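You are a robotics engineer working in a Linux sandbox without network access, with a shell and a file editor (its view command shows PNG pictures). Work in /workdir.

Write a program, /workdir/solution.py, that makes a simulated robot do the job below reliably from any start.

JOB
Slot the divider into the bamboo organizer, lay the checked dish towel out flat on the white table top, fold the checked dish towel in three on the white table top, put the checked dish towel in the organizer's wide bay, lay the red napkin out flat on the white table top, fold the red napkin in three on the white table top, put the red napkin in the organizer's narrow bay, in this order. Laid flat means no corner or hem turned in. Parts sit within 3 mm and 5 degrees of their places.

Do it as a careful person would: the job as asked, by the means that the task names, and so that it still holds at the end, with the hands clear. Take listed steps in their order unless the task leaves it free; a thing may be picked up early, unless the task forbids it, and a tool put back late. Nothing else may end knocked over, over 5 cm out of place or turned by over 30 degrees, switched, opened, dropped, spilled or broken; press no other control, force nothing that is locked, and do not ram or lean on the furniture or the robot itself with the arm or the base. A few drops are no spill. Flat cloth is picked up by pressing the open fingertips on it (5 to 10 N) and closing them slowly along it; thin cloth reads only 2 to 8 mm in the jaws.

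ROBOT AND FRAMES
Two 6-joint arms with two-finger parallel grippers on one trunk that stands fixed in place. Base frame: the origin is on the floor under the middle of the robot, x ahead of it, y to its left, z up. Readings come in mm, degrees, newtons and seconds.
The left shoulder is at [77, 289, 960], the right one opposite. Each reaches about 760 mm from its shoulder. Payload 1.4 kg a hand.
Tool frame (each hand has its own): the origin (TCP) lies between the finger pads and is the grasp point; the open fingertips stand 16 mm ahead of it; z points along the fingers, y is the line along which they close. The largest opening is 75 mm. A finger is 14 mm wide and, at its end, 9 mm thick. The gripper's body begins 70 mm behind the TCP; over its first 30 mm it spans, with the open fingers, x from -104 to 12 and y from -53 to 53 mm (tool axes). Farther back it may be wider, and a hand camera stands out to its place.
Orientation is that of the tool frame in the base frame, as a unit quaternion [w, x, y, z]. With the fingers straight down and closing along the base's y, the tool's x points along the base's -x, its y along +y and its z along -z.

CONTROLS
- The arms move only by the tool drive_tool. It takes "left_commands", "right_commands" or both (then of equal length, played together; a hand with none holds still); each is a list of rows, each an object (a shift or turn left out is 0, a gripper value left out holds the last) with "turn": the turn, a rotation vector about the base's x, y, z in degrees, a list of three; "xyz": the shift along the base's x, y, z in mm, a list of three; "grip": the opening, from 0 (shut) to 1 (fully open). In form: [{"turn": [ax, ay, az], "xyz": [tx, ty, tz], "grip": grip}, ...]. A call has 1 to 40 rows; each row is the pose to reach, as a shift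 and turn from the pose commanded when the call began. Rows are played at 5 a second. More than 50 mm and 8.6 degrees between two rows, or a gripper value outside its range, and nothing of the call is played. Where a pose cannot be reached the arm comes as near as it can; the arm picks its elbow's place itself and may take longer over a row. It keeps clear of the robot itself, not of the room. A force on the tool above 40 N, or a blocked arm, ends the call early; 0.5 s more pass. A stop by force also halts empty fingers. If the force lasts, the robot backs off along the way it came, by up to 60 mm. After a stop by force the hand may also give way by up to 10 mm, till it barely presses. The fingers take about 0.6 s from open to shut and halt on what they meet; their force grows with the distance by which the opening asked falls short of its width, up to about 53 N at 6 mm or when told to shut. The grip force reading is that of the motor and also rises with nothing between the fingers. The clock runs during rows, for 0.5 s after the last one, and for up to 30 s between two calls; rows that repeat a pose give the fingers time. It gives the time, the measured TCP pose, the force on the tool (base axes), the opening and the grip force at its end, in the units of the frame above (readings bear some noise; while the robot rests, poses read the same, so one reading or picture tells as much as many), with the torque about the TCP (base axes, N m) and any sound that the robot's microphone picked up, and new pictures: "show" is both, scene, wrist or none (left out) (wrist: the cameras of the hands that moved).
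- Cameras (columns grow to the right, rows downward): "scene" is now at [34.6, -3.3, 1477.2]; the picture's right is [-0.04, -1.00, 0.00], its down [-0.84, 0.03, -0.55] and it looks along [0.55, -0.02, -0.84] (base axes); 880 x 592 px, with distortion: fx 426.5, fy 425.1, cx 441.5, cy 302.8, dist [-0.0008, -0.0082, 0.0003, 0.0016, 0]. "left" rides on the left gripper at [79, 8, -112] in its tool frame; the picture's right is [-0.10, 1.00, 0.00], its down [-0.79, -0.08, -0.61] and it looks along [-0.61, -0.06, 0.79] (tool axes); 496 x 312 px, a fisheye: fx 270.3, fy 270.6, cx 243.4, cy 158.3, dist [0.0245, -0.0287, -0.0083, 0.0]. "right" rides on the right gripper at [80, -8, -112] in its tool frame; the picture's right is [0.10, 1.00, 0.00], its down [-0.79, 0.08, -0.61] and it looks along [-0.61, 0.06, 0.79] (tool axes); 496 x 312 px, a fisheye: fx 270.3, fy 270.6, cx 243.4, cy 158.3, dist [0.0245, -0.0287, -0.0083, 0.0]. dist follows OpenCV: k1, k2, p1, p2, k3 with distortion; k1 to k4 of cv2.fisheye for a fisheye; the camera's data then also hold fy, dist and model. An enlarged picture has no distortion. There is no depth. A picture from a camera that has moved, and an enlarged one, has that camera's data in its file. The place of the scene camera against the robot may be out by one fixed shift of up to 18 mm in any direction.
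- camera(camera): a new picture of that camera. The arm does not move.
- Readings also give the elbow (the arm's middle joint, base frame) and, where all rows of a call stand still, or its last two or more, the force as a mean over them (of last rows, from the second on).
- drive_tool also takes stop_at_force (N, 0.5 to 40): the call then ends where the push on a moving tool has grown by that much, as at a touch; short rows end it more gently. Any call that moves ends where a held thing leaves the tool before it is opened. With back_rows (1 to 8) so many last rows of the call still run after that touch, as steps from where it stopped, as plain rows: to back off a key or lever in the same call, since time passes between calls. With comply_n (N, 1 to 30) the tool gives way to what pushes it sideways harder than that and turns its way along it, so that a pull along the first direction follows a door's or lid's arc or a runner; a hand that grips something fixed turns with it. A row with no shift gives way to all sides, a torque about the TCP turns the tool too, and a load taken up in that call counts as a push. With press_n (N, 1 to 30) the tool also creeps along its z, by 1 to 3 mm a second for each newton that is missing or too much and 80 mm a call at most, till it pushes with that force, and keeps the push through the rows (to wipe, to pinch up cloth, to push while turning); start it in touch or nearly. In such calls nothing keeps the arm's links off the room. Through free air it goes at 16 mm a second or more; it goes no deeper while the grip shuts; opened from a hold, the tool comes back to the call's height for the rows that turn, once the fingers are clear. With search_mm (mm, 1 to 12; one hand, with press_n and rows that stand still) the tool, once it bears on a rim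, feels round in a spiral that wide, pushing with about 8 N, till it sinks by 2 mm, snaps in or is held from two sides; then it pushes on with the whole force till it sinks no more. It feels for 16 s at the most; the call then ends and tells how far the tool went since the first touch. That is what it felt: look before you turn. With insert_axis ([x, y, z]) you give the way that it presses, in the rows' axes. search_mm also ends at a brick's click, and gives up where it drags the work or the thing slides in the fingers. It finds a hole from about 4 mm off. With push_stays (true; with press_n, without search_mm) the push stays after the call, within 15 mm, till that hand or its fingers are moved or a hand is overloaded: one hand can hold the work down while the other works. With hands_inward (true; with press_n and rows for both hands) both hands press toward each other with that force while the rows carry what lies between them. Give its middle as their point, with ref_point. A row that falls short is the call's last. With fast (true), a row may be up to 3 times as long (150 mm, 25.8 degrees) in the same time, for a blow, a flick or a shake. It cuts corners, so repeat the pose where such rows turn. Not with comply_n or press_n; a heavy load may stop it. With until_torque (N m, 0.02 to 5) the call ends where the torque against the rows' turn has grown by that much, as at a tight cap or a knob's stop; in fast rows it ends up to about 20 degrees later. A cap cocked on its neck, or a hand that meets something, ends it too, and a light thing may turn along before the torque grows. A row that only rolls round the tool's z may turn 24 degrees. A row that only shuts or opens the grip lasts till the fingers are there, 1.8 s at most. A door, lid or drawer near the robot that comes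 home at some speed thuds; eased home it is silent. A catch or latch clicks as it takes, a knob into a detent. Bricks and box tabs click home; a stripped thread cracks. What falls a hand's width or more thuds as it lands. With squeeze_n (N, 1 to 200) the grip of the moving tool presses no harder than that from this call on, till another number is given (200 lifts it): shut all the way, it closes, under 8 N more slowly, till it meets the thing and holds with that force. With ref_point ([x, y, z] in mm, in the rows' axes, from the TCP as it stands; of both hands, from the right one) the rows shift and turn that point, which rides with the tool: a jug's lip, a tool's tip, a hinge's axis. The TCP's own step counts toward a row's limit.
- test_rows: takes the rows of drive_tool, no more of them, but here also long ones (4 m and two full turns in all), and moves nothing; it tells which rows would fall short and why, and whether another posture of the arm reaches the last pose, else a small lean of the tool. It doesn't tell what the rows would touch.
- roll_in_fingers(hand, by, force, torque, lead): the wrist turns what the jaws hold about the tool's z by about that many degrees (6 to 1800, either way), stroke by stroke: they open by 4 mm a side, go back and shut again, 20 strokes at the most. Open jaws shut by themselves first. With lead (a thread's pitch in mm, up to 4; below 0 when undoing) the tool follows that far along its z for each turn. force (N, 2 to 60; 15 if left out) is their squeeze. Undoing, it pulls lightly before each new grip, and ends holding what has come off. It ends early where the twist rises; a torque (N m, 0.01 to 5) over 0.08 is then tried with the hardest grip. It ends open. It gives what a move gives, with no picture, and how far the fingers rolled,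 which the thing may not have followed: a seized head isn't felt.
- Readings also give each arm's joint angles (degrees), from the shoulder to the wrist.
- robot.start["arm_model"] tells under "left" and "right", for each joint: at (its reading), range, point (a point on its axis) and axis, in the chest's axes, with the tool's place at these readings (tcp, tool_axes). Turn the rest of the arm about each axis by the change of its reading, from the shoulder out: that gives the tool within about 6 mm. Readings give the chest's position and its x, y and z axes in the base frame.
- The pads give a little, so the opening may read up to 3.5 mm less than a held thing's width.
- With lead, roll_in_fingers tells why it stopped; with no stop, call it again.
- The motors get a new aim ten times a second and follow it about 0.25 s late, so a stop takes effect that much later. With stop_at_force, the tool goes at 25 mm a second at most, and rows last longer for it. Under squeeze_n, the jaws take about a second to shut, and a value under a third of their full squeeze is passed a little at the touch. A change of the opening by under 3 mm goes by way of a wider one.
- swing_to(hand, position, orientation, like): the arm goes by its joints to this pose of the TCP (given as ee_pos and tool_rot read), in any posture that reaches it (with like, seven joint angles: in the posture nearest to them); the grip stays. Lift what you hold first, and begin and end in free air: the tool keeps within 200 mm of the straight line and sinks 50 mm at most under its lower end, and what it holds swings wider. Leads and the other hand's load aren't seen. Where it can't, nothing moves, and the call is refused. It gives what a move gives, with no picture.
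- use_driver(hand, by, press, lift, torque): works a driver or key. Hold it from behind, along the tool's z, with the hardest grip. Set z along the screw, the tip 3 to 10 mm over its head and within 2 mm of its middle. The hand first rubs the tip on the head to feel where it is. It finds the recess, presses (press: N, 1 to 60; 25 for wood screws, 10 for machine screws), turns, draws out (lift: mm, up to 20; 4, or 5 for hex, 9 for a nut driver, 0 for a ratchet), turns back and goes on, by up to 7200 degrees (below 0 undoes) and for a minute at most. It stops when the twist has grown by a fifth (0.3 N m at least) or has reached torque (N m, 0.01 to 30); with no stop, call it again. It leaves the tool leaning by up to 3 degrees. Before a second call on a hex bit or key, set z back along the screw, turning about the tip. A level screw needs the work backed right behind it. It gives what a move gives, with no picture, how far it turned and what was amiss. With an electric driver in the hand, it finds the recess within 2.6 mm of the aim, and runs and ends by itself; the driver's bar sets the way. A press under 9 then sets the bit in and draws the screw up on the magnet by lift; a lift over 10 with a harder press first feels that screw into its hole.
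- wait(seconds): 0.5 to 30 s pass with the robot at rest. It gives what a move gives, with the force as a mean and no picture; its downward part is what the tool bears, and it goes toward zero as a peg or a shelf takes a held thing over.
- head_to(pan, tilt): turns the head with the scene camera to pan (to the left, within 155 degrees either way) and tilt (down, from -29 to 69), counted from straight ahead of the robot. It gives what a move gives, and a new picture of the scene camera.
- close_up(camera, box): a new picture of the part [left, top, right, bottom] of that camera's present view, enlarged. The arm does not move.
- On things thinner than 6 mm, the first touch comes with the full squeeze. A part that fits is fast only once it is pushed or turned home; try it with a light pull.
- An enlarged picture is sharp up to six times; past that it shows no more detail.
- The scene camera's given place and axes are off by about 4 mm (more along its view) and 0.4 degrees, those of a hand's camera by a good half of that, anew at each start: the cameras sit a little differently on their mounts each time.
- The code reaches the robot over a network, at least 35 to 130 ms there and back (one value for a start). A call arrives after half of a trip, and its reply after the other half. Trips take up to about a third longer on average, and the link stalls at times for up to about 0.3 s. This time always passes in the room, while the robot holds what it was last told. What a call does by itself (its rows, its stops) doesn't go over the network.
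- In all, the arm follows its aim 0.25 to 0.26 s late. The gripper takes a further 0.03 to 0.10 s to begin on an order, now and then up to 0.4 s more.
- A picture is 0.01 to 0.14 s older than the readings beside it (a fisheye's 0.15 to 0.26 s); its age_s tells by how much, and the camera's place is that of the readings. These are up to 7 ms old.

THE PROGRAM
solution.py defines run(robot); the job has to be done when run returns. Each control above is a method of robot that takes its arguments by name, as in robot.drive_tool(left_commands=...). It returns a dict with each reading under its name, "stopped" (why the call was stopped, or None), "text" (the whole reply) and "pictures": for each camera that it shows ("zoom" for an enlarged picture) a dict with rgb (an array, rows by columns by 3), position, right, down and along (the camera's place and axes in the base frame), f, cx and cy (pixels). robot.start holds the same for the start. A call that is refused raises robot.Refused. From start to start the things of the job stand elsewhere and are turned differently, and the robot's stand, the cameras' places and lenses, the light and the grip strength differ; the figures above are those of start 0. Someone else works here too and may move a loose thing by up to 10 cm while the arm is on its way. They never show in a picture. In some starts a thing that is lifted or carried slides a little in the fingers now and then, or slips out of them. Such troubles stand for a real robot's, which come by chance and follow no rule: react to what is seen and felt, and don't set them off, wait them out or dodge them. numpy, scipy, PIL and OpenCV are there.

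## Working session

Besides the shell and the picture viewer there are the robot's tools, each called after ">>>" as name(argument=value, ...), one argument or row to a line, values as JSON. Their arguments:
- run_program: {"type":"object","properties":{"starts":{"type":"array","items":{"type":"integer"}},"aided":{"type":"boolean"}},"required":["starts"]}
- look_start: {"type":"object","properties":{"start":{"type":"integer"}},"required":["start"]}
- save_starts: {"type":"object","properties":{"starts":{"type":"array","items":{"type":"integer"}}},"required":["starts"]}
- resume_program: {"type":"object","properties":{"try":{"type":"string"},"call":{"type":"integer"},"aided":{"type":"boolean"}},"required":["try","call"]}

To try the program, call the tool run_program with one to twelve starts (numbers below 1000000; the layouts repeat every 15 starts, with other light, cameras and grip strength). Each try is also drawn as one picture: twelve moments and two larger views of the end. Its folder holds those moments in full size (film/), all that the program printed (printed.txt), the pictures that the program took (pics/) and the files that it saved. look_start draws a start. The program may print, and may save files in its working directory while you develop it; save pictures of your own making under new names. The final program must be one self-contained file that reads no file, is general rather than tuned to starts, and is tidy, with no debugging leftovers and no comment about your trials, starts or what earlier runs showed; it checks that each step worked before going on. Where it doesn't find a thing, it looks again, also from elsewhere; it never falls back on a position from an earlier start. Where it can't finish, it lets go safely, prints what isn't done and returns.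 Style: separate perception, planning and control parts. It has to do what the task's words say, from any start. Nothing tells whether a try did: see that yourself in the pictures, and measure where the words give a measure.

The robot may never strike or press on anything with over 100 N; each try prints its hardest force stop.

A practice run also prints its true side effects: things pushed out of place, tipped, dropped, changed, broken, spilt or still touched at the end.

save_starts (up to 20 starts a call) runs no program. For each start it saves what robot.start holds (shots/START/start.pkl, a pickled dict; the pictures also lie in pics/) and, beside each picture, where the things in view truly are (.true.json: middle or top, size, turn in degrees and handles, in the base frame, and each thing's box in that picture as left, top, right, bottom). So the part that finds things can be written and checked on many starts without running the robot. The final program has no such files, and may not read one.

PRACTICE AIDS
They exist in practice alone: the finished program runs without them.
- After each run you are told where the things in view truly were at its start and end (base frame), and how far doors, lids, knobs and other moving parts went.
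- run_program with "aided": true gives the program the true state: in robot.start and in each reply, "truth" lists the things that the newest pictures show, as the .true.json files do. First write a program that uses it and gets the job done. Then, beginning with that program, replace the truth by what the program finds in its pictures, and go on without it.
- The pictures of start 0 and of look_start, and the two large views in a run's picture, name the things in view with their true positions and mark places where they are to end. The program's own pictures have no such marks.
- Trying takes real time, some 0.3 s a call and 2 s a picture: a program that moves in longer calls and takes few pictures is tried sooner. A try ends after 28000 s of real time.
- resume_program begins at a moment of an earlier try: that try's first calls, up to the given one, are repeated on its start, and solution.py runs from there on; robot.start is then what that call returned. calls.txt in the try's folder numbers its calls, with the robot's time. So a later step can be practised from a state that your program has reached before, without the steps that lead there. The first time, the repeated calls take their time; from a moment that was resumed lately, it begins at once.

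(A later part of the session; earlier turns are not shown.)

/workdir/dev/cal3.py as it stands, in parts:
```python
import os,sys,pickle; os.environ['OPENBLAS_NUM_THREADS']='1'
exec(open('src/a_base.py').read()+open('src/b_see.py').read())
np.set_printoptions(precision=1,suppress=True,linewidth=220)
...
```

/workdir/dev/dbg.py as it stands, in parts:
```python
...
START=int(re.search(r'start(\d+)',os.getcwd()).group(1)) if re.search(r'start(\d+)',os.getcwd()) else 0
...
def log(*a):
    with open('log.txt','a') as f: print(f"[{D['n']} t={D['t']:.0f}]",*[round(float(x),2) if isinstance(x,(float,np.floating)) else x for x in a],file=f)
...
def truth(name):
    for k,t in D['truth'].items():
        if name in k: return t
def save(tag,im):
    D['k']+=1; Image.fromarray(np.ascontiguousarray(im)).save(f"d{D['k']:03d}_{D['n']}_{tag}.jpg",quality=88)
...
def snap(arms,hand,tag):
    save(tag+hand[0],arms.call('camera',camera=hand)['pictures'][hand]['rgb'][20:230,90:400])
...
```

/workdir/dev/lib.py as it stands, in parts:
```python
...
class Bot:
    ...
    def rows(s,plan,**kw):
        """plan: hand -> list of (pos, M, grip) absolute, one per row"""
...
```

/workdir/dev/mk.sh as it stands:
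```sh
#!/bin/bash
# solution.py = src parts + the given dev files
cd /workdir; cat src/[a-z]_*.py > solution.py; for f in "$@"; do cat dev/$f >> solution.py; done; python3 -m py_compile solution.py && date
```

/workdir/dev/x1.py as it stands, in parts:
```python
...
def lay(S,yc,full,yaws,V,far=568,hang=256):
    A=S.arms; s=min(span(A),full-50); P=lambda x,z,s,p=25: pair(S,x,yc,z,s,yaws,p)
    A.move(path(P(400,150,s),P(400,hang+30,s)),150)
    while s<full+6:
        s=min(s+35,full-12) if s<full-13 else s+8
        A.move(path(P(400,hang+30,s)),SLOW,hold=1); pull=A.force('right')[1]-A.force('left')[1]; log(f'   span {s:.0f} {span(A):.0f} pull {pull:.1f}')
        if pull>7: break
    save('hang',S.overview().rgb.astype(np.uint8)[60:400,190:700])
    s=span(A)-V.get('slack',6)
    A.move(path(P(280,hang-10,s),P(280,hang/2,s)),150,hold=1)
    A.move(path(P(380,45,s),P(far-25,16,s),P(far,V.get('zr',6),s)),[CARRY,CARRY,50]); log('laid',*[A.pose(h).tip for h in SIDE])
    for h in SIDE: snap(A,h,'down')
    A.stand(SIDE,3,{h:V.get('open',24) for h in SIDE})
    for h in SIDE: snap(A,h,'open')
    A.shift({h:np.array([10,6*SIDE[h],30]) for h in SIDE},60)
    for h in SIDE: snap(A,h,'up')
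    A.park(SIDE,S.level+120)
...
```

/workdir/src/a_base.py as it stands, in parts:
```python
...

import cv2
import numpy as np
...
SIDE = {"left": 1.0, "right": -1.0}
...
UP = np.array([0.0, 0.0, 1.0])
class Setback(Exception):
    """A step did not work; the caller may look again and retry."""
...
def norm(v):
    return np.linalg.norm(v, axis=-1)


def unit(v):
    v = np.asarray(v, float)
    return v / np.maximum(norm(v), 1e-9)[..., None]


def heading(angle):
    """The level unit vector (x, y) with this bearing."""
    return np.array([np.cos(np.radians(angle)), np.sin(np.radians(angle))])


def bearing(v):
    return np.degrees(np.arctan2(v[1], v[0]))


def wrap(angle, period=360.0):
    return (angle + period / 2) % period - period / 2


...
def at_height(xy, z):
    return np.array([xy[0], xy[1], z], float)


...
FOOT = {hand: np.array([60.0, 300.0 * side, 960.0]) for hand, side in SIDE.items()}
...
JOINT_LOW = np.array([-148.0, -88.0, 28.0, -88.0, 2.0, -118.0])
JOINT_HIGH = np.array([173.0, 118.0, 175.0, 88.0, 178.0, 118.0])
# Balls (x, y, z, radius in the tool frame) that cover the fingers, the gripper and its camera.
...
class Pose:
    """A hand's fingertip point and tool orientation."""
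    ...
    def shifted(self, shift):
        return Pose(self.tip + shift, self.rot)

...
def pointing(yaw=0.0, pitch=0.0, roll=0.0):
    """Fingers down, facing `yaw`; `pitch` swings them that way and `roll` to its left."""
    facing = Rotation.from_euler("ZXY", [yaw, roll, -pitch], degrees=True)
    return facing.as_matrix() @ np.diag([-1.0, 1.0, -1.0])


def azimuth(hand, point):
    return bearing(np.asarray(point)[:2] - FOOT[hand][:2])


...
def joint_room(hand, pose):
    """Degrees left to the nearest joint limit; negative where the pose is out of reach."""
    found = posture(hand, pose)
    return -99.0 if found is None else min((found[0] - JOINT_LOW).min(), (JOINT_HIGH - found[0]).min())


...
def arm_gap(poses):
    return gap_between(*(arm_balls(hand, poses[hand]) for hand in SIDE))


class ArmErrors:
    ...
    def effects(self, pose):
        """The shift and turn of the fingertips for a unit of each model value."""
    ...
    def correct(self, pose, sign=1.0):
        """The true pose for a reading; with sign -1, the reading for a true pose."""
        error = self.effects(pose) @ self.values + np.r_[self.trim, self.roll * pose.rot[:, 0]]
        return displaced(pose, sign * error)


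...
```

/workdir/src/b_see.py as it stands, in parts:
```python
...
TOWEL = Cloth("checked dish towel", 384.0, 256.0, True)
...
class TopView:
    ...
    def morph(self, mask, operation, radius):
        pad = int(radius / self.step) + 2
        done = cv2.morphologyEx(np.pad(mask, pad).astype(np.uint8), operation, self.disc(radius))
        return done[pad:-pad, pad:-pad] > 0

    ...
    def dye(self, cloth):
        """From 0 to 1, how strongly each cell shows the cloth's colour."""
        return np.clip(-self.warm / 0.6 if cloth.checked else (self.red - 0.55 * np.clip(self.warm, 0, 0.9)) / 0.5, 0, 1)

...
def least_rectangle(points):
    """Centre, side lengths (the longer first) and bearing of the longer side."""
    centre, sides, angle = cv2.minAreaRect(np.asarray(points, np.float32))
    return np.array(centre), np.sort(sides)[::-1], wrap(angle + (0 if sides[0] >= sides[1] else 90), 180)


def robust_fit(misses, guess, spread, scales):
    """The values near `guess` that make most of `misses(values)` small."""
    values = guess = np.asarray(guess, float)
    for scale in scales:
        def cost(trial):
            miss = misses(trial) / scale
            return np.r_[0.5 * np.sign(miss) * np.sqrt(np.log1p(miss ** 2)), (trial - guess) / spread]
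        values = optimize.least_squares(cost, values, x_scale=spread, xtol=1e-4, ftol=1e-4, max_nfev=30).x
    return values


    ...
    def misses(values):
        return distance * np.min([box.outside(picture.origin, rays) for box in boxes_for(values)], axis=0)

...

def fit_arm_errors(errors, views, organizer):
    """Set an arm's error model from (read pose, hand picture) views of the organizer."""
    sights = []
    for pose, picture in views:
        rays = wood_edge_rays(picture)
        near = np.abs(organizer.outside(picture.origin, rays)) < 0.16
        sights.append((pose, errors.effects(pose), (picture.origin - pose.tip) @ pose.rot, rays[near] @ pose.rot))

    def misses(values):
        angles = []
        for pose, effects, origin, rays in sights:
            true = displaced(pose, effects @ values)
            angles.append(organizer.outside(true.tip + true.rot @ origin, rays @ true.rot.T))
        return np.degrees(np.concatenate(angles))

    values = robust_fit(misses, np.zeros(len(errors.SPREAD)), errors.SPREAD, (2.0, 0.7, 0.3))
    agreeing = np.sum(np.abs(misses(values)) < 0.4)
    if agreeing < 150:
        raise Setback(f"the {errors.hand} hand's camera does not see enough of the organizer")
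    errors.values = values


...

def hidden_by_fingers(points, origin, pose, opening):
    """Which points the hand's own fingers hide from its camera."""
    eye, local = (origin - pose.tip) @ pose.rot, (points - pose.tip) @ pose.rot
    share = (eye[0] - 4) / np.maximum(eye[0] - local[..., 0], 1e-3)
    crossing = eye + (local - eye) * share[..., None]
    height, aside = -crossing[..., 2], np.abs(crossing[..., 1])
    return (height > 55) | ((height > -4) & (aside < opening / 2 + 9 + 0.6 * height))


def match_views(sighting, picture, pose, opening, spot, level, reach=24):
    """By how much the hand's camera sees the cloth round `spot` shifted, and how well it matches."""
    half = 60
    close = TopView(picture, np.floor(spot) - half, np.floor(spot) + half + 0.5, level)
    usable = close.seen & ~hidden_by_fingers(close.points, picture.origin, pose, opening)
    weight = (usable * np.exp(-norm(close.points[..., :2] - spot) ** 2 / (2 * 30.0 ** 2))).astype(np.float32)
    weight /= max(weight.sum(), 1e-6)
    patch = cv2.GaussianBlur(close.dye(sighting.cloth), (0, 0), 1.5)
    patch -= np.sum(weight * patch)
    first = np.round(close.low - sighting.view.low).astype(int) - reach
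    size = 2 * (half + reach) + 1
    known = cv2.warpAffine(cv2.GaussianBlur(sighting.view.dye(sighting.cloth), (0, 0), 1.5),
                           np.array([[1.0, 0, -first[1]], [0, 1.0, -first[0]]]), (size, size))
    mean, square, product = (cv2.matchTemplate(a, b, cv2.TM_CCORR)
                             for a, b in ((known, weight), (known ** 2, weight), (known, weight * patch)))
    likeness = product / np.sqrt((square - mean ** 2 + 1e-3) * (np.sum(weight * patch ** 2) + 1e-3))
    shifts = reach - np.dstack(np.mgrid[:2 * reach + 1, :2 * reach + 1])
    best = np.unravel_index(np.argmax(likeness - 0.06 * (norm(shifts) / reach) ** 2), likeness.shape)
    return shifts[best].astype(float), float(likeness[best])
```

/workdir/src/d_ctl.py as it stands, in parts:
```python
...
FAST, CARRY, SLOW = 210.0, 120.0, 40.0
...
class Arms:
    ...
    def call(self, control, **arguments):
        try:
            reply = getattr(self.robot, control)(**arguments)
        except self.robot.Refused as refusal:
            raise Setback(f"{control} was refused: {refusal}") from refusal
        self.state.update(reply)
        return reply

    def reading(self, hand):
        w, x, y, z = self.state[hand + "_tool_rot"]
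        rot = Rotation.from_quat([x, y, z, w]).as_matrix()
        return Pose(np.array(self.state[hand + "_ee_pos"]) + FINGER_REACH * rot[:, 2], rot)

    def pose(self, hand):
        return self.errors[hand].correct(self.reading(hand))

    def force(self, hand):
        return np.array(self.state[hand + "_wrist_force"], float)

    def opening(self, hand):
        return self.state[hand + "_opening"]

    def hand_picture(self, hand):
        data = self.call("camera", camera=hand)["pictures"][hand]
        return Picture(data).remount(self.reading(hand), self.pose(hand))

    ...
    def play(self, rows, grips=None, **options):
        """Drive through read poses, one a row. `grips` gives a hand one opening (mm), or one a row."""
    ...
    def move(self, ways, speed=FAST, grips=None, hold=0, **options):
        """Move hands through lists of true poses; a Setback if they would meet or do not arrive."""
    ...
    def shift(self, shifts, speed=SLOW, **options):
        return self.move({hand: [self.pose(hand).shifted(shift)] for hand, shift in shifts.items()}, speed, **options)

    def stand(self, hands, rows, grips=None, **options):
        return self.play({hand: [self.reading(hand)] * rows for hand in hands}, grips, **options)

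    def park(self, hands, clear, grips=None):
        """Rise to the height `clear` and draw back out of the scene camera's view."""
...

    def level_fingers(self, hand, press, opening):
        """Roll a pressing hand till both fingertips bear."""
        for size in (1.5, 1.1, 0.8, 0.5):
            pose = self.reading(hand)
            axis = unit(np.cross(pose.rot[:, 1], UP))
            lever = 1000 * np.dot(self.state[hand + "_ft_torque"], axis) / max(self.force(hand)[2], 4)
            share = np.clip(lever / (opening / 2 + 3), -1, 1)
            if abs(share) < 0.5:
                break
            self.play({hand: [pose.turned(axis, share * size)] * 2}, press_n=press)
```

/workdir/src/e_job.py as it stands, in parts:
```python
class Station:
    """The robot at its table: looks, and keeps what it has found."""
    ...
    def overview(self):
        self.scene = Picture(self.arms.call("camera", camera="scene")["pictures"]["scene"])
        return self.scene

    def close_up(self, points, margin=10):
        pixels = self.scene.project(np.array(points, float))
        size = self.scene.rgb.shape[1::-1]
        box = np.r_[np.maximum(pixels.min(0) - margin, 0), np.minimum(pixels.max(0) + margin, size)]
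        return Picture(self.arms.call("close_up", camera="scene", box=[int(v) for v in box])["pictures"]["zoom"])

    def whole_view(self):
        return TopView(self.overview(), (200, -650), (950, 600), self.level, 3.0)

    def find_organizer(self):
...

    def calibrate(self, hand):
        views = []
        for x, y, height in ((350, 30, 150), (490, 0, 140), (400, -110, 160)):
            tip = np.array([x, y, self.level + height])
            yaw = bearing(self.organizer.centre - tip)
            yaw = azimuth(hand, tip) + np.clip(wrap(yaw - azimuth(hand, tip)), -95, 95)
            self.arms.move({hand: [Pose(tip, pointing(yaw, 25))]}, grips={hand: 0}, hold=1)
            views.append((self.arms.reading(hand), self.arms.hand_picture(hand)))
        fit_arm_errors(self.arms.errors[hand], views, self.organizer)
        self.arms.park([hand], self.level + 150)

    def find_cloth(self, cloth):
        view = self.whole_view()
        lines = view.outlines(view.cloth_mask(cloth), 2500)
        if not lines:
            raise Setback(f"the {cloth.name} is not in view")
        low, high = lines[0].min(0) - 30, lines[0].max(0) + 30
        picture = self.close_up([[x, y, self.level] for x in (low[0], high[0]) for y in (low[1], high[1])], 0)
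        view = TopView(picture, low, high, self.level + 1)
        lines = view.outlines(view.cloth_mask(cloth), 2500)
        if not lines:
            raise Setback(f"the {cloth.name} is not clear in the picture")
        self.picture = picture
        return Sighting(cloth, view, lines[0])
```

View /workdir/dev/s.png

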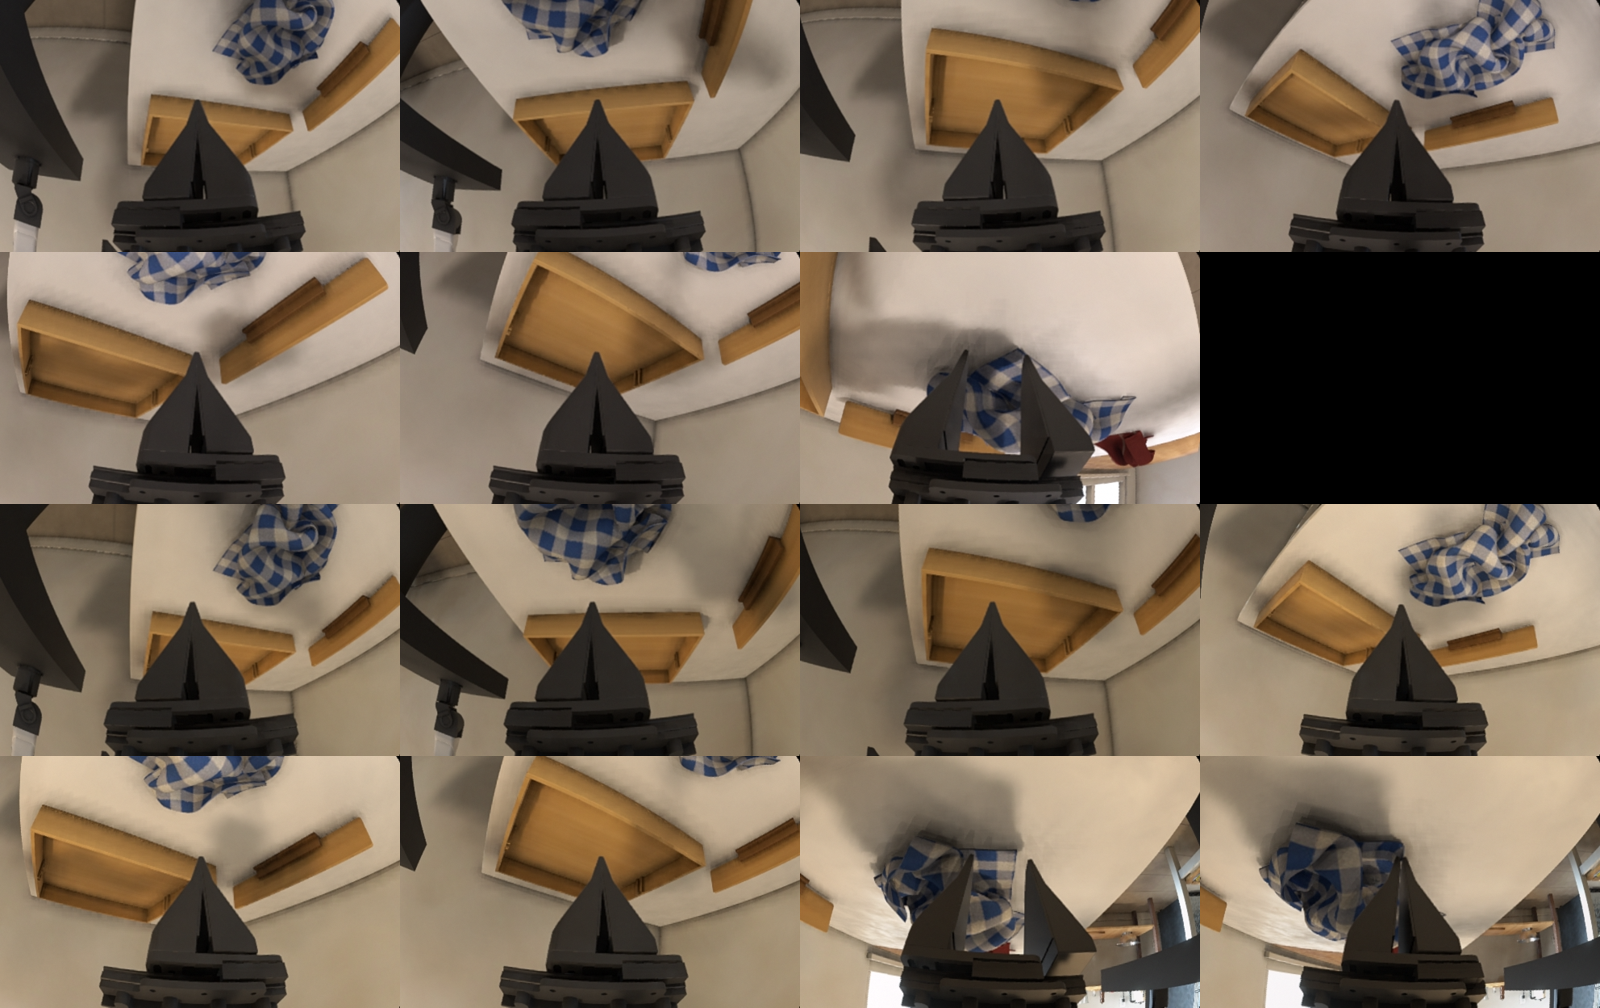

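```bash
cd /workdir; python3 - <<'E'
import re
def sub(f,a,b,n=1):
    s=open(f).read(); assert a in s,(f,a); open(f,'w').write(s.replace(a,b) if n==0 else s.replace(a,b,n))
sub('src/a_base.py','JOINT_HIGH = np.array([173.0, 118.0, 175.0, 88.0, 178.0, 118.0])','JOINT_HIGH = np.array([173.0, 118.0, 175.0, 84.0, 178.0, 118.0])')
sub('src/b_see.py','''def fit_arm_errors(errors, views, organizer):
    """Set an arm's error model from (read pose, hand picture) views of the organizer."""''','''def fit_arm_errors(errors, views, touches, organizer):
    """Set an arm's error model from (read pose, picture) views of the organizer and read poses on the table."""''')
sub('src/b_see.py','''    values = robust_fit(misses, np.zeros(len(errors.SPREAD)), errors.SPREAD, (2.0, 0.7, 0.3))
''','''    heights = [(pose.tip[2] - organizer.foot, errors.effects(pose)[2]) for pose in touches]
    values = robust_fit(misses, np.zeros(len(errors.SPREAD)), errors.SPREAD, (2.0, 0.7, 0.3),
                        lambda trial: [3 * (height + effect @ trial) for height, effect in heights])
''')
sub('src/b_see.py','''def robust_fit(misses, guess, spread, scales):
    """The values near `guess` that make most of `misses(values)` small."""''','''def robust_fit(misses, guess, spread, scales, firm=lambda values: []):
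    """The values near `guess` that make most of `misses(values)` and all of `firm(values)` small."""''')
sub('src/b_see.py','(trial - guess) / spread]','(trial - guess) / spread, firm(trial)]')
sub('src/b_see.py','usable = close.seen & ~hidden','foreign = close.morph(close.wood | ((close.light < -1.1) & (close.dye(sighting.cloth) < 0.3)), cv2.MORPH_DILATE, 3)\n    usable = close.seen & ~foreign & ~hidden')
sub('src/b_see.py','''def hidden_by_fingers(''','''class Sheet:
    """The rectangle that an outline follows for the most part: `across` points left, `ahead` away."""

    def __init__(self, line):
        centre, _, yaw = least_rectangle(line)
        yaw = wrap(yaw, 90)
        for _ in range(3):
            axes = np.array([heading(yaw), heading(yaw + 90)])
            local = (line - centre) @ axes.T
            half = np.percentile(np.abs(local), 90, axis=0)
            offsets, slopes, weights = np.zeros((2, 2)), [], []
            for axis in (0, 1):
                for end, sign in enumerate((-1, 1)):
                    side = local[(sign * local[:, axis] > 0) & (np.abs(local[:, 1 - axis]) < 0.75 * half[1 - axis])]
                    slope, offsets[axis, end] = np.polyfit(side[:, 1 - axis], side[:, axis], 1) if len(side) > 9 else (0, 0)
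                    slopes.append(slope if axis else -slope)
                    weights.append(half[1 - axis] ** 2)
            centre = centre + offsets.mean(1) @ axes
            yaw += np.degrees(np.average(slopes, weights=weights))
        self.centre, self.yaw = centre, yaw
        self.ahead, self.across = heading(yaw), heading(yaw + 90)
        self.depth, self.span = offsets[:, 1] - offsets[:, 0]

    def point(self, ahead, across):
        return self.centre + ahead * self.ahead + across * self.across


def hidden_by_fingers(''')
sub('src/d_ctl.py','''    def level_fingers(''','''    def touch_down(self, hands, press):
        """Let the fingertips sink till they bear on the table with about `press` newtons."""
        for _ in range(4):
            before = {hand: self.reading(hand).tip[2] for hand in hands}
            stopped = self.stand(hands, 4, press_n=press, insert_axis=[0, 0, -1])
            if stopped:
                raise Setback(stopped)
            if all(before[h] - self.reading(h).tip[2] < 2 or self.force(h)[2] > 0.8 * press for h in hands):
                return
        raise Setback("the fingers did not reach the table")

    def level_fingers(''')
s=open('src/e_job.py').read(); a=s.index('    def calibrate'); b=s.index('    def find_cloth')
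s=s[:a]+'''    def free_spot(self, wish):
        """The bare place on the table nearest to `wish`."""
        view = self.whole_view()
        bare = view.seen & (np.abs(view.warm) < 0.2) & (view.light > -0.7)
        places = view.points[view.morph(view.morph(bare, cv2.MORPH_CLOSE, 3), cv2.MORPH_ERODE, 36)][:, :2]
        if not len(places):
            raise Setback("there is no bare place on the table")
        return places[np.argmin(norm(places - wish))]

    def calibrate(self, hand):
        """Learn the arm's errors from its camera's views of the organizer and a touch on the table."""
        arms, centre, views = self.arms, self.organizer.centre, []
        spot = self.free_spot([360, 130 * SIDE[hand] + 50])
        if norm(centre - FOOT[hand]) < 600:
            stands = [(-155, 0, 250, 0, 8), (-35, 0, 160, 0, 0), (-90, 110, 170, -25, 0), (-10, 220, 130, -75, 0)]
        else:
            stands = [(-130, 340, 170, -60, 20), (0, 320, 130, -85, 20), (-5, 220, 130, -70, 30), (-90, 200, 190, -55, 35)]
        for x, y, height, yaw, pitch in stands:
            tip = at_height(centre[:2] + [x, y], self.level + height)
            arms.move({hand: [Pose(tip, pointing(yaw, pitch))]}, grips={hand: 0}, hold=1)
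            views.append((arms.reading(hand), arms.hand_picture(hand)))
        fit_arm_errors(arms.errors[hand], views, [], self.organizer)
        down = Pose(at_height(spot, self.level), pointing(azimuth(hand, spot)))
        arms.move({hand: [down.shifted(UP * 130), down.shifted(UP * 22)]}, [FAST, CARRY])
        arms.touch_down([hand], 7)
        fit_arm_errors(arms.errors[hand], views, [arms.reading(hand)], self.organizer)
        arms.shift({hand: UP * 15})
        arms.park([hand], self.level + 130)

'''+s[b:]
open('src/e_job.py','w').write(s)
E
cat > dev/x2.py <<'E'
_fa=fit_arm_errors
def fit_arm_errors(e,v,t,o):
    if t: log('touch err',e.correct(t[0]).tip[2]-o.foot)
    _fa(e,v,t,o); log('cal',e.hand,e.values)
def pinch(S,seen,G,width=38,press=7,anchor=1.0,lift=10,level=False,roll=0.0,thick=0):
    """G: hand -> (spot,yaw,pitch,inward)"""
    A=S.arms
    sg={h:np.sign(heading(G[h][1]+90)@G[h][3]) for h in G}
    at=lambda h,z: Pose(at_height(G[h][0],S.level+z),pointing(G[h][1],G[h][2],-sg[h]*roll))
    for h in G: A.errors[h].trim[:2]=0
    if any(norm(A.pose(h).tip[:2]-G[h][0])>30 for h in G): A.move({h:[at(h,95),at(h,22+thick)] for h in G},[FAST,CARRY],grips={h:width for h in G},hold=1)
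    else: A.move({h:[at(h,22+thick)] for h in G},CARRY,grips={h:width for h in G},hold=3)
    M={}
    for h in G:
        M[h]=match_views(seen,A.hand_picture(h),A.pose(h),A.opening(h),G[h][0],S.level+1+thick); A.errors[h].trim[:2]-=M[h][0]
    A.move({h:[at(h,10),at(h,4)] for h in G},[60,SLOW]); A.touch_down(G,press); info={}
    for h in G:
        z=A.pose(h).tip[2]-S.level-1-6*np.sin(np.radians(G[h][2]))
        lever=1000*np.dot(A.state[h+'_ft_torque'],unit(np.cross(A.pose(h).rot[:,1],UP)))/max(A.force(h)[2],4)*sg[h]
        if level: A.level_fingers(h,press,width)
        info[h]=('shift',M[h][0],'like',M[h][1],'z',z,'lever',round(lever),'F',A.force(h)[2],'err',A.pose(h).tip[:2]-G[h][0])
        if not thick: A.errors[h].trim[2]-=0.6*np.clip(z,-4,4)
    ks=np.array([0.8,0.6,0.4,0.2,0,0]); rows={}
    for h in G:
        p=A.reading(h); ax=p.rot[:,1]*[1,1,0]*sg[h]; rows[h]=[p.shifted(ax*anchor*width/2*(1-k)+ax*0.3*i) for i,k in enumerate(ks)]
    A.play(rows,{h:width*ks for h in G},press_n=press,insert_axis=[0,0,-1])
    if any(A.opening(h)>8 for h in G): A.stand(G,2,{h:0 for h in G})
    o={h:A.opening(h) for h in G}
    try: A.shift({h:UP*lift for h in G},30)
    except Setback as e: log('  ',e)
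    for h in G: log('pinch',h,G[h][0].round(),round(G[h][1]),G[h][2],'roll',roll,*info[h],'open',o[h],A.opening(h))
    return {h:A.opening(h)>0.45 for h in G}
def grasp(S,seen,G,**kw):
    r0=kw.pop('roll',0)
    for roll in (0,1.5,-1.5,3):
        ok=pinch(S,seen,G,roll=r0+roll,**kw); G={h:v for h,v in G.items() if not ok[h]}
        if not G: return
    raise Setback('pinch')
def pick_pitch(hand,spot,yaw,level,lo=0):
    for p in range(lo,50,2):
        if min(joint_room(hand,Pose(at_height(spot,level+z),pointing(yaw,p))) for z in (0,25))>5: return p
    return 48
def setup(robot):
    S=Station(robot); A=S.arms
    A.park(SIDE,0,grips={h:0 for h in SIDE}); A.call('head_to',pan=0,tilt=56); S.find_organizer(); log('org',S.organizer.centre,S.organizer.yaw,S.level)
    for h in SIDE: S.calibrate(h)
    S.off=S.organizer.centre[:2]-[485,-322]
    return S
def pair(S,x,y,z,span,yaws,pitch):
    return {h:Pose(np.array([x+S.off[0],y+S.off[1]+SIDE[h]*span/2,S.level+z]),pointing(yaws[h],pitch)) for h in SIDE}
def path(*W): return {h:[w[h] for w in W] for h in W[0]}
def span(A): return norm(A.pose('left').tip-A.pose('right').tip)
def lay(S,yc,full,V,far=560,hang=256,skew=0):
    A=S.arms; s=min(span(A),full-50); yaws={h:-SIDE[h]*40 for h in SIDE}; P=lambda x,z,s,p=15: pair(S,x,yc,z,s,yaws,p)
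    A.move(path(P(400,150,s,25),P(400,hang+30,s,25)),150)
    while s<full+6:
        s=min(s+35,full-12) if s<full-13 else s+8
        A.move(path(P(400,hang+30,s,25)),SLOW,hold=1); pull=A.force('right')[1]-A.force('left')[1]
        if pull>7: break
    log(f'   span {s:.0f} {span(A):.0f} pull {pull:.1f}')
    save('hang',S.overview().rgb.astype(np.uint8)[60:400,190:700])
    s=span(A)-V.get('slack',6)
    A.move(path(P(280,hang-10,s),P(280,hang/2,s)),150,hold=1)
    end=P(far,8,s); end['left']=end['left'].shifted([-skew,0,0]); mid={h:end[h].shifted([-25,0,10]) for h in SIDE}
    A.move(path(P(380,45,s),mid,end),[CARRY,CARRY,50])
    A.stand(SIDE,2,{h:24 for h in SIDE})
    A.shift({h:np.array([10,6*SIDE[h],30]) for h in SIDE},60)
    A.park(SIDE,S.level+120)
def grab_pair(S,seen,V,targets,pitch):
    C={h:min(seen.corners,key=lambda c:norm(c.point-targets[h])) for h in SIDE}; G={}
    for h,c in C.items():
        spot=c.point-c.outward*13; yaw=bearing(-c.outward)+90*(1 if h=='left' else -1)+(0 if pitch else 0)
        yaw=wrap(yaw-azimuth(h,spot),180)+azimuth(h,spot)
        if pitch: yaw={'right':35,'left':0}[h]
        G[h]=(spot,yaw,pick_pitch(h,spot,yaw,S.level,pitch),-c.outward)
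    log('gap',arm_gap({h:Pose(at_height(G[h][0],S.level),pointing(*G[h][1:3])) for h in G}))
    grasp(S,seen,G)
def zoom(S,tag,lo=(300,-150),hi=(620,280)):
    S.overview(); save(tag,S.close_up([[x+S.off[0],y+S.off[1],S.level] for x in (lo[0],hi[0]) for y in (lo[1],hi[1])]).rgb.astype(np.uint8)[::2,::2])
def fold(S,seen,side,travel,V,layers):
    A=S.arms; sh=Sheet(seen.line); log('sheet',sh.centre,sh.yaw,sh.depth,sh.span); inward=-side*sh.across; ins=V.get('ins',10)
    edge=lambda a: sh.point(a,side*(sh.span/2-ins))
    if V.get('one'): P={'left' if side>0 else 'right':edge(0)}
    else:
        hn,hf=('right','left') if side>0 else ('left','right'); b=V.get('b',12); P={hn:edge(-sh.depth/2+b),hf:edge(sh.depth/2-b-V.get('bf',0))}
    G={}
    for h,p in P.items():
        az=azimuth(h,p); yaw=sh.yaw if V.get('one') or (h==hf) else az-side*10
        G[h]=(p,yaw,pick_pitch(h,p,yaw,S.level,0 if V.get('one') or h==hf else 30),inward)
    if len(G)>1:
        A.move({h:[Pose(at_height(P[h]+(heading(azimuth(h,P[h]))*-60),S.level+130),pointing(G[h][1],G[h][2]))] if h==hf else [A.pose(h)] for h in G})
    grasp(S,seen,G,roll=V.get('roll',0))
    W={h:[] for h in P}; T=travel-2*ins
    for h in P:
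        p=A.pose(h).tip[:2]; e=P[h]+inward*T; rad=T/2
        for a in np.linspace(0,np.pi,9)[1:]:
            q=p+(e-p)*(1-np.cos(a))/2; z=8+V.get('h',0.7)*rad*np.sin(a)+(V.get('ze',4)+4*layers)*a/np.pi
            if len(G)>1 and h==hn: yaw=G[h][1]+(azimuth(h,e)-side*10-G[h][1])*a/np.pi; pit=max(G[h][2],35)
            else: yaw=G[h][1]; pit=G[h][2]
            W[h].append(Pose(at_height(q,S.level+z),pointing(yaw,pit)))
    A.move({h:w[:4] for h,w in W.items()},90); zoom(S,'mid')
    A.move({h:w[4:] for h,w in W.items()},90); zoom(S,'end')
    A.stand(P,2,{h:24 for h in P})
    A.shift({h:at_height(inward*10,30) for h in P},60)
    if len(G)>1: A.shift({h:at_height(heading(azimuth(h,P[h]))*(-90 if h==hn else -10),60) for h in P},CARRY)
    A.park(P,S.level+120)
def stow(S,seen,V,bay_y=-260):
    A=S.arms; sh=Sheet(seen.line); log('sheet',sh.centre,sh.yaw,sh.depth,sh.span); h='right'; ins=V.get('tin',14); w=V.get('tw',50)
    spot=sh.point(-sh.depth/2+ins,0); yaw=sh.yaw+90
    grasp(S,seen,{h:(spot,yaw,pick_pitch(h,spot,yaw,S.level),sh.ahead)},width=w,thick=6,press=V.get('tp',8),anchor=V.get('ta',1)); snap(A,h,'stack')
    p=A.pose(h).tip; L=sh.depth-ins; P=lambda x,y,z: Pose(np.array([x+S.off[0],y+S.off[1],S.level+z]),pointing(90))
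    A.move({h:[Pose(p+at_height(sh.ahead*40,L*0.45),pointing(yaw)),Pose(p+at_height(sh.ahead*130,L+55)-[0,50,0],pointing(90))]},100,hold=2); zoom(S,'hung',(450,-200),(800,200))
    A.move({h:[P(585,bay_y,L+62)]},100,hold=5); zoom(S,'over',(450,-480),(900,-150))
    x1=485+sh.depth/2+V.get('dx',0); W=[P(x1-8,bay_y,L+15)]+[P(x1-L*t-(6 if t<1 else 0),bay_y,10+L*(1-t)*k) for t,k in ((0.15,1),(0.5,1.05),(0.85,1.05),(1,1))]
    A.move({h:W},70); zoom(S,'in',(320,-480),(680,-160))
    A.stand([h],2,{h:20}); A.shift({h:np.array([3,0,70])},60); A.park([h],S.level+120); zoom(S,'done',(320,-480),(680,-160)); log(truth('towel'))
@guarded
def run(robot):
    V={1:dict(one=1),2:dict(one=1,h=0.4,tin=20,tw=60),3:dict(one=1,h=0.95,ins=14,ta=0),7:dict(),11:dict(h=0.45,bf=15,tin=8,tw=44),12:dict(one=1,h=0.7,ze=25,tin=25,tw=70),13:dict(h=0.8,b=30,tin=20,tw=60,ta=0),14:dict(one=1,h=0.25,ins=7,tp=12)}[START%15]; log(V)
    S=setup(robot); A=S.arms
    seen=S.find_cloth(TOWEL); grab_pair(S,seen,V,{'right':S.off+[403,-46],'left':S.off+[371,108]},27); lay(S,55,364,V,skew=20); seen=S.find_cloth(TOWEL)
    sh=Sheet(seen.line); log('sheet',sh.centre-S.off,sh.yaw,sh.depth,sh.span)
    if abs(sh.yaw)>4 or sh.depth<245 or sh.span<370 or abs(sh.centre[1]-S.off[1]-65)>14:
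        grab_pair(S,seen,V,{'right':S.off+[320,-130],'left':S.off+[320,250]},0); lay(S,64,366,V); seen=S.find_cloth(TOWEL)
    fold(S,seen,1,256,V,0); seen=S.find_cloth(TOWEL)
    fold(S,seen,-1,250,V,1); seen=S.find_cloth(TOWEL)
    stow(S,seen,V)
E
sed -i 's/^import cv2$/import cv2/' src/a_base.py; dev/mk.sh dbg.py x2.py
```

```text
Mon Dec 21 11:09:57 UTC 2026
```

>>> run_program(
  starts=[1,2,3,7,11,12,13,14],
  aided=true,
)

```text
start 1: the program ran to its end; ended at 164 s after 114 calls; force stops 0; side effects: none; picture: runs/013_start1/film.png
truly, at the start (base frame, mm): bamboo divider middle [677.0, 41.0, 772.0], turned -92.0 degrees; checked dish towel middle [470.0, 49.0, 759.0]; white table top top [635.0, -22.0, 740.0], turned 90.0 degrees; organizer's wide bay top [485.0, -261.0, 744.0], turned 0.0 degrees; red napkin middle [466.0, 353.0, 762.0]; organizer's narrow bay top [485.0, -407.0, 744.0], turned 0.0 degrees; bamboo organizer middle [485.0, -322.0, 762.0], turned 0.0 degrees
truly, at the end (base frame, mm): bamboo divider middle [677.0, 41.0, 772.0], turned -92.0 degrees; checked dish towel middle [504.0, -225.0, 763.0]; white table top top [635.0, -22.0, 740.0], turned 90.0 degrees; organizer's wide bay top [485.0, -261.0, 744.0], turned 0.0 degrees; red napkin middle [466.0, 353.0, 762.0]; organizer's narrow bay top [485.0, -407.0, 744.0], turned 0.0 degrees; bamboo organizer middle [485.0, -322.0, 762.0], turned 0.0 degrees

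start 2: the program ran to its end; ended at 22 s after 18 calls; force stops 0; side effects: none; picture: runs/013_start2/film.png
truly, at the start (base frame, mm): bamboo divider middle [674.0, 7.0, 772.0], turned -107.0 degrees; checked dish towel middle [470.0, 49.0, 759.0]; white table top top [635.0, -22.0, 740.0], turned 90.0 degrees; organizer's wide bay top [485.0, -261.0, 744.0], turned 0.0 degrees; red napkin middle [466.0, 353.0, 762.0]; organizer's narrow bay top [485.0, -407.0, 744.0], turned 0.0 degrees; bamboo organizer middle [485.0, -322.0, 762.0], turned 0.0 degrees; slotted rest middle [674.0, 7.0, 751.0], turned -107.0 degrees
truly, at the end (base frame, mm): bamboo divider middle [674.0, 7.0, 772.0], turned -107.0 degrees; checked dish towel middle [470.0, 49.0, 759.0]; white table top top [635.0, -22.0, 740.0], turned 90.0 degrees; organizer's wide bay top [485.0, -261.0, 744.0], turned 0.0 degrees; red napkin middle [466.0, 353.0, 762.0]; organizer's narrow bay top [485.0, -407.0, 744.0], turned 0.0 degrees; slotted rest middle [674.0, 7.0, 751.0], turned -107.0 degrees; bamboo organizer middle [485.0, -322.0, 762.0], turned 0.0 degrees
EXC

start 3: the program ran to its end; ended at 164 s after 115 calls; force stops 0; side effects: none; picture: runs/013_start3/film.png
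truly, at the start (base frame, mm): bamboo divider middle [653.0, 1.0, 772.0], turned -86.0 degrees; checked dish towel middle [470.0, 49.0, 759.0]; white table top top [635.0, -22.0, 740.0], turned 90.0 degrees; organizer's wide bay top [485.0, -261.0, 744.0], turned 0.0 degrees; red napkin middle [466.0, 353.0, 762.0]; organizer's narrow bay top [485.0, -407.0, 744.0], turned 0.0 degrees; bamboo organizer middle [485.0, -322.0, 762.0], turned 0.0 degrees; slotted rest middle [653.0, 1.0, 751.0], turned -86.0 degrees
truly, at the end (base frame, mm): bamboo divider middle [653.0, 1.0, 772.0], turned -86.0 degrees; checked dish towel middle [479.0, -264.0, 755.0]; white table top top [635.0, -22.0, 740.0], turned 90.0 degrees; organizer's wide bay top [485.0, -261.0, 744.0], turned 0.0 degrees; red napkin middle [466.0, 353.0, 762.0]; organizer's narrow bay top [485.0, -407.0, 744.0], turned 0.0 degrees; bamboo organizer middle [485.0, -322.0, 762.0], turned 0.0 degrees

start 7: the program ran to its end; ended at 119 s after 76 calls; force stops 0; side effects: none; picture: runs/013_start7/film.png
truly, at the start (base frame, mm): bamboo divider middle [704.0, -12.0, 772.0], turned -117.0 degrees; checked dish towel middle [470.0, 49.0, 759.0]; white table top top [635.0, -22.0, 740.0], turned 90.0 degrees; organizer's wide bay top [485.0, -261.0, 744.0], turned 0.0 degrees; red napkin middle [466.0, 353.0, 762.0]; organizer's narrow bay top [485.0, -407.0, 744.0], turned 0.0 degrees; bamboo organizer middle [485.0, -322.0, 762.0], turned 0.0 degrees; slotted rest middle [704.0, -12.0, 751.0], turned -117.0 degrees
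truly, at the end (base frame, mm): bamboo divider middle [704.0, -12.0, 772.0], turned -117.0 degrees; checked dish towel middle [473.0, 77.0, 747.0]; white table top top [635.0, -22.0, 740.0], turned 90.0 degrees; organizer's wide bay top [485.0, -261.0, 744.0], turned 0.0 degrees; red napkin middle [466.0, 353.0, 762.0]; organizer's narrow bay top [485.0, -407.0, 744.0], turned 0.0 degrees; slotted rest middle [704.0, -12.0, 751.0], turned -117.0 degrees; bamboo organizer middle [485.0, -322.0, 762.0], turned 0.0 degrees
EXC

start 11: the program ran to its end; ended at 51 s after 39 calls; force stops 0; side effects: none; picture: runs/013_start11/film.png
truly, at the start (base frame, mm): bamboo divider middle [722.0, -64.0, 772.0], turned -88.0 degrees; checked dish towel middle [470.0, 49.0, 759.0]; white table top top [635.0, -22.0, 740.0], turned 90.0 degrees; organizer's wide bay top [485.0, -261.0, 744.0], turned 0.0 degrees; red napkin middle [466.0, 353.0, 762.0]; organizer's narrow bay top [485.0, -407.0, 744.0], turned 0.0 degrees; bamboo organizer middle [485.0, -322.0, 762.0], turned 0.0 degrees
truly, at the end (base frame, mm): bamboo divider middle [722.0, -64.0, 772.0], turned -88.0 degrees; checked dish towel middle [470.0, 49.0, 759.0]; white table top top [635.0, -22.0, 740.0], turned 90.0 degrees; red napkin middle [466.0, 353.0, 762.0]; organizer's narrow bay top [485.0, -407.0, 744.0], turned 0.0 degrees; bamboo organizer middle [485.0, -322.0, 762.0], turned 0.0 degrees; slotted rest middle [722.0, -64.0, 751.0], turned -88.0 degrees
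EXC

start 12: the program ran to its end; ended at 179 s after 126 calls; force stops 0; side effects: none; picture: runs/013_start12/film.png
truly, at the start (base frame, mm): bamboo divider middle [657.0, -8.0, 772.0], turned -93.0 degrees; checked dish towel middle [470.0, 49.0, 759.0]; white table top top [635.0, -22.0, 740.0], turned 90.0 degrees; organizer's wide bay top [485.0, -261.0, 744.0], turned 0.0 degrees; red napkin middle [466.0, 353.0, 762.0]; organizer's narrow bay top [485.0, -407.0, 744.0], turned 0.0 degrees; bamboo organizer middle [485.0, -322.0, 762.0], turned 0.0 degrees; slotted rest middle [657.0, -8.0, 751.0], turned -93.0 degrees
truly, at the end (base frame, mm): bamboo divider middle [657.0, -8.0, 772.0], turned -93.0 degrees; checked dish towel middle [475.0, -265.0, 755.0]; white table top top [635.0, -22.0, 740.0], turned 90.0 degrees; organizer's wide bay top [485.0, -260.0, 744.0], turned 0.0 degrees; red napkin middle [466.0, 353.0, 762.0]; organizer's narrow bay top [485.0, -406.0, 744.0], turned 0.0 degrees; bamboo organizer middle [485.0, -322.0, 762.0], turned 0.0 degrees

start 13: the program ran to its end; ended at 84 s after 59 calls; force stops 0; side effects: none; picture: runs/013_start13/film.png
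truly, at the start (base frame, mm): bamboo divider middle [693.0, 1.0, 772.0], turned -64.0 degrees; checked dish towel middle [470.0, 49.0, 759.0]; white table top top [635.0, -22.0, 740.0], turned 90.0 degrees; organizer's wide bay top [485.0, -261.0, 744.0], turned 0.0 degrees; red napkin middle [466.0, 353.0, 762.0]; organizer's narrow bay top [485.0, -407.0, 744.0], turned 0.0 degrees; bamboo organizer middle [485.0, -322.0, 762.0], turned 0.0 degrees
truly, at the end (base frame, mm): bamboo divider middle [693.0, 1.0, 772.0], turned -64.0 degrees; checked dish towel middle [443.0, 66.0, 741.0]; white table top top [635.0, -22.0, 740.0], turned 90.0 degrees; organizer's wide bay top [485.0, -261.0, 744.0], turned 0.0 degrees; red napkin middle [466.0, 353.0, 762.0]; organizer's narrow bay top [485.0, -407.0, 744.0], turned 0.0 degrees; slotted rest middle [693.0, 1.0, 751.0], turned -64.0 degrees; bamboo organizer middle [485.0, -322.0, 762.0], turned 0.0 degrees
EXC

start 14: the program ran to its end; ended at 192 s after 133 calls; force stops 0; side effects: none; picture: runs/013_start14/film.png
truly, at the start (base frame, mm): bamboo divider middle [673.0, -45.0, 772.0], turned -90.0 degrees; checked dish towel middle [470.0, 49.0, 759.0]; white table top top [635.0, -22.0, 740.0], turned 90.0 degrees; organizer's wide bay top [485.0, -261.0, 744.0], turned 0.0 degrees; red napkin middle [466.0, 353.0, 762.0]; organizer's narrow bay top [485.0, -407.0, 744.0], turned 0.0 degrees; bamboo organizer middle [485.0, -322.0, 762.0], turned 0.0 degrees
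truly, at the end (base frame, mm): bamboo divider middle [673.0, -45.0, 772.0], turned -90.0 degrees; checked dish towel middle [535.0, -209.0, 762.0]; white table top top [635.0, -22.0, 740.0], turned 90.0 degrees; organizer's wide bay top [485.0, -261.0, 744.0], turned 0.0 degrees; red napkin middle [467.0, 142.0, 750.0]; organizer's narrow bay top [485.0, -407.0, 744.0], turned 0.0 degrees; bamboo organizer middle [485.0, -322.0, 762.0], turned 0.0 degrees
```

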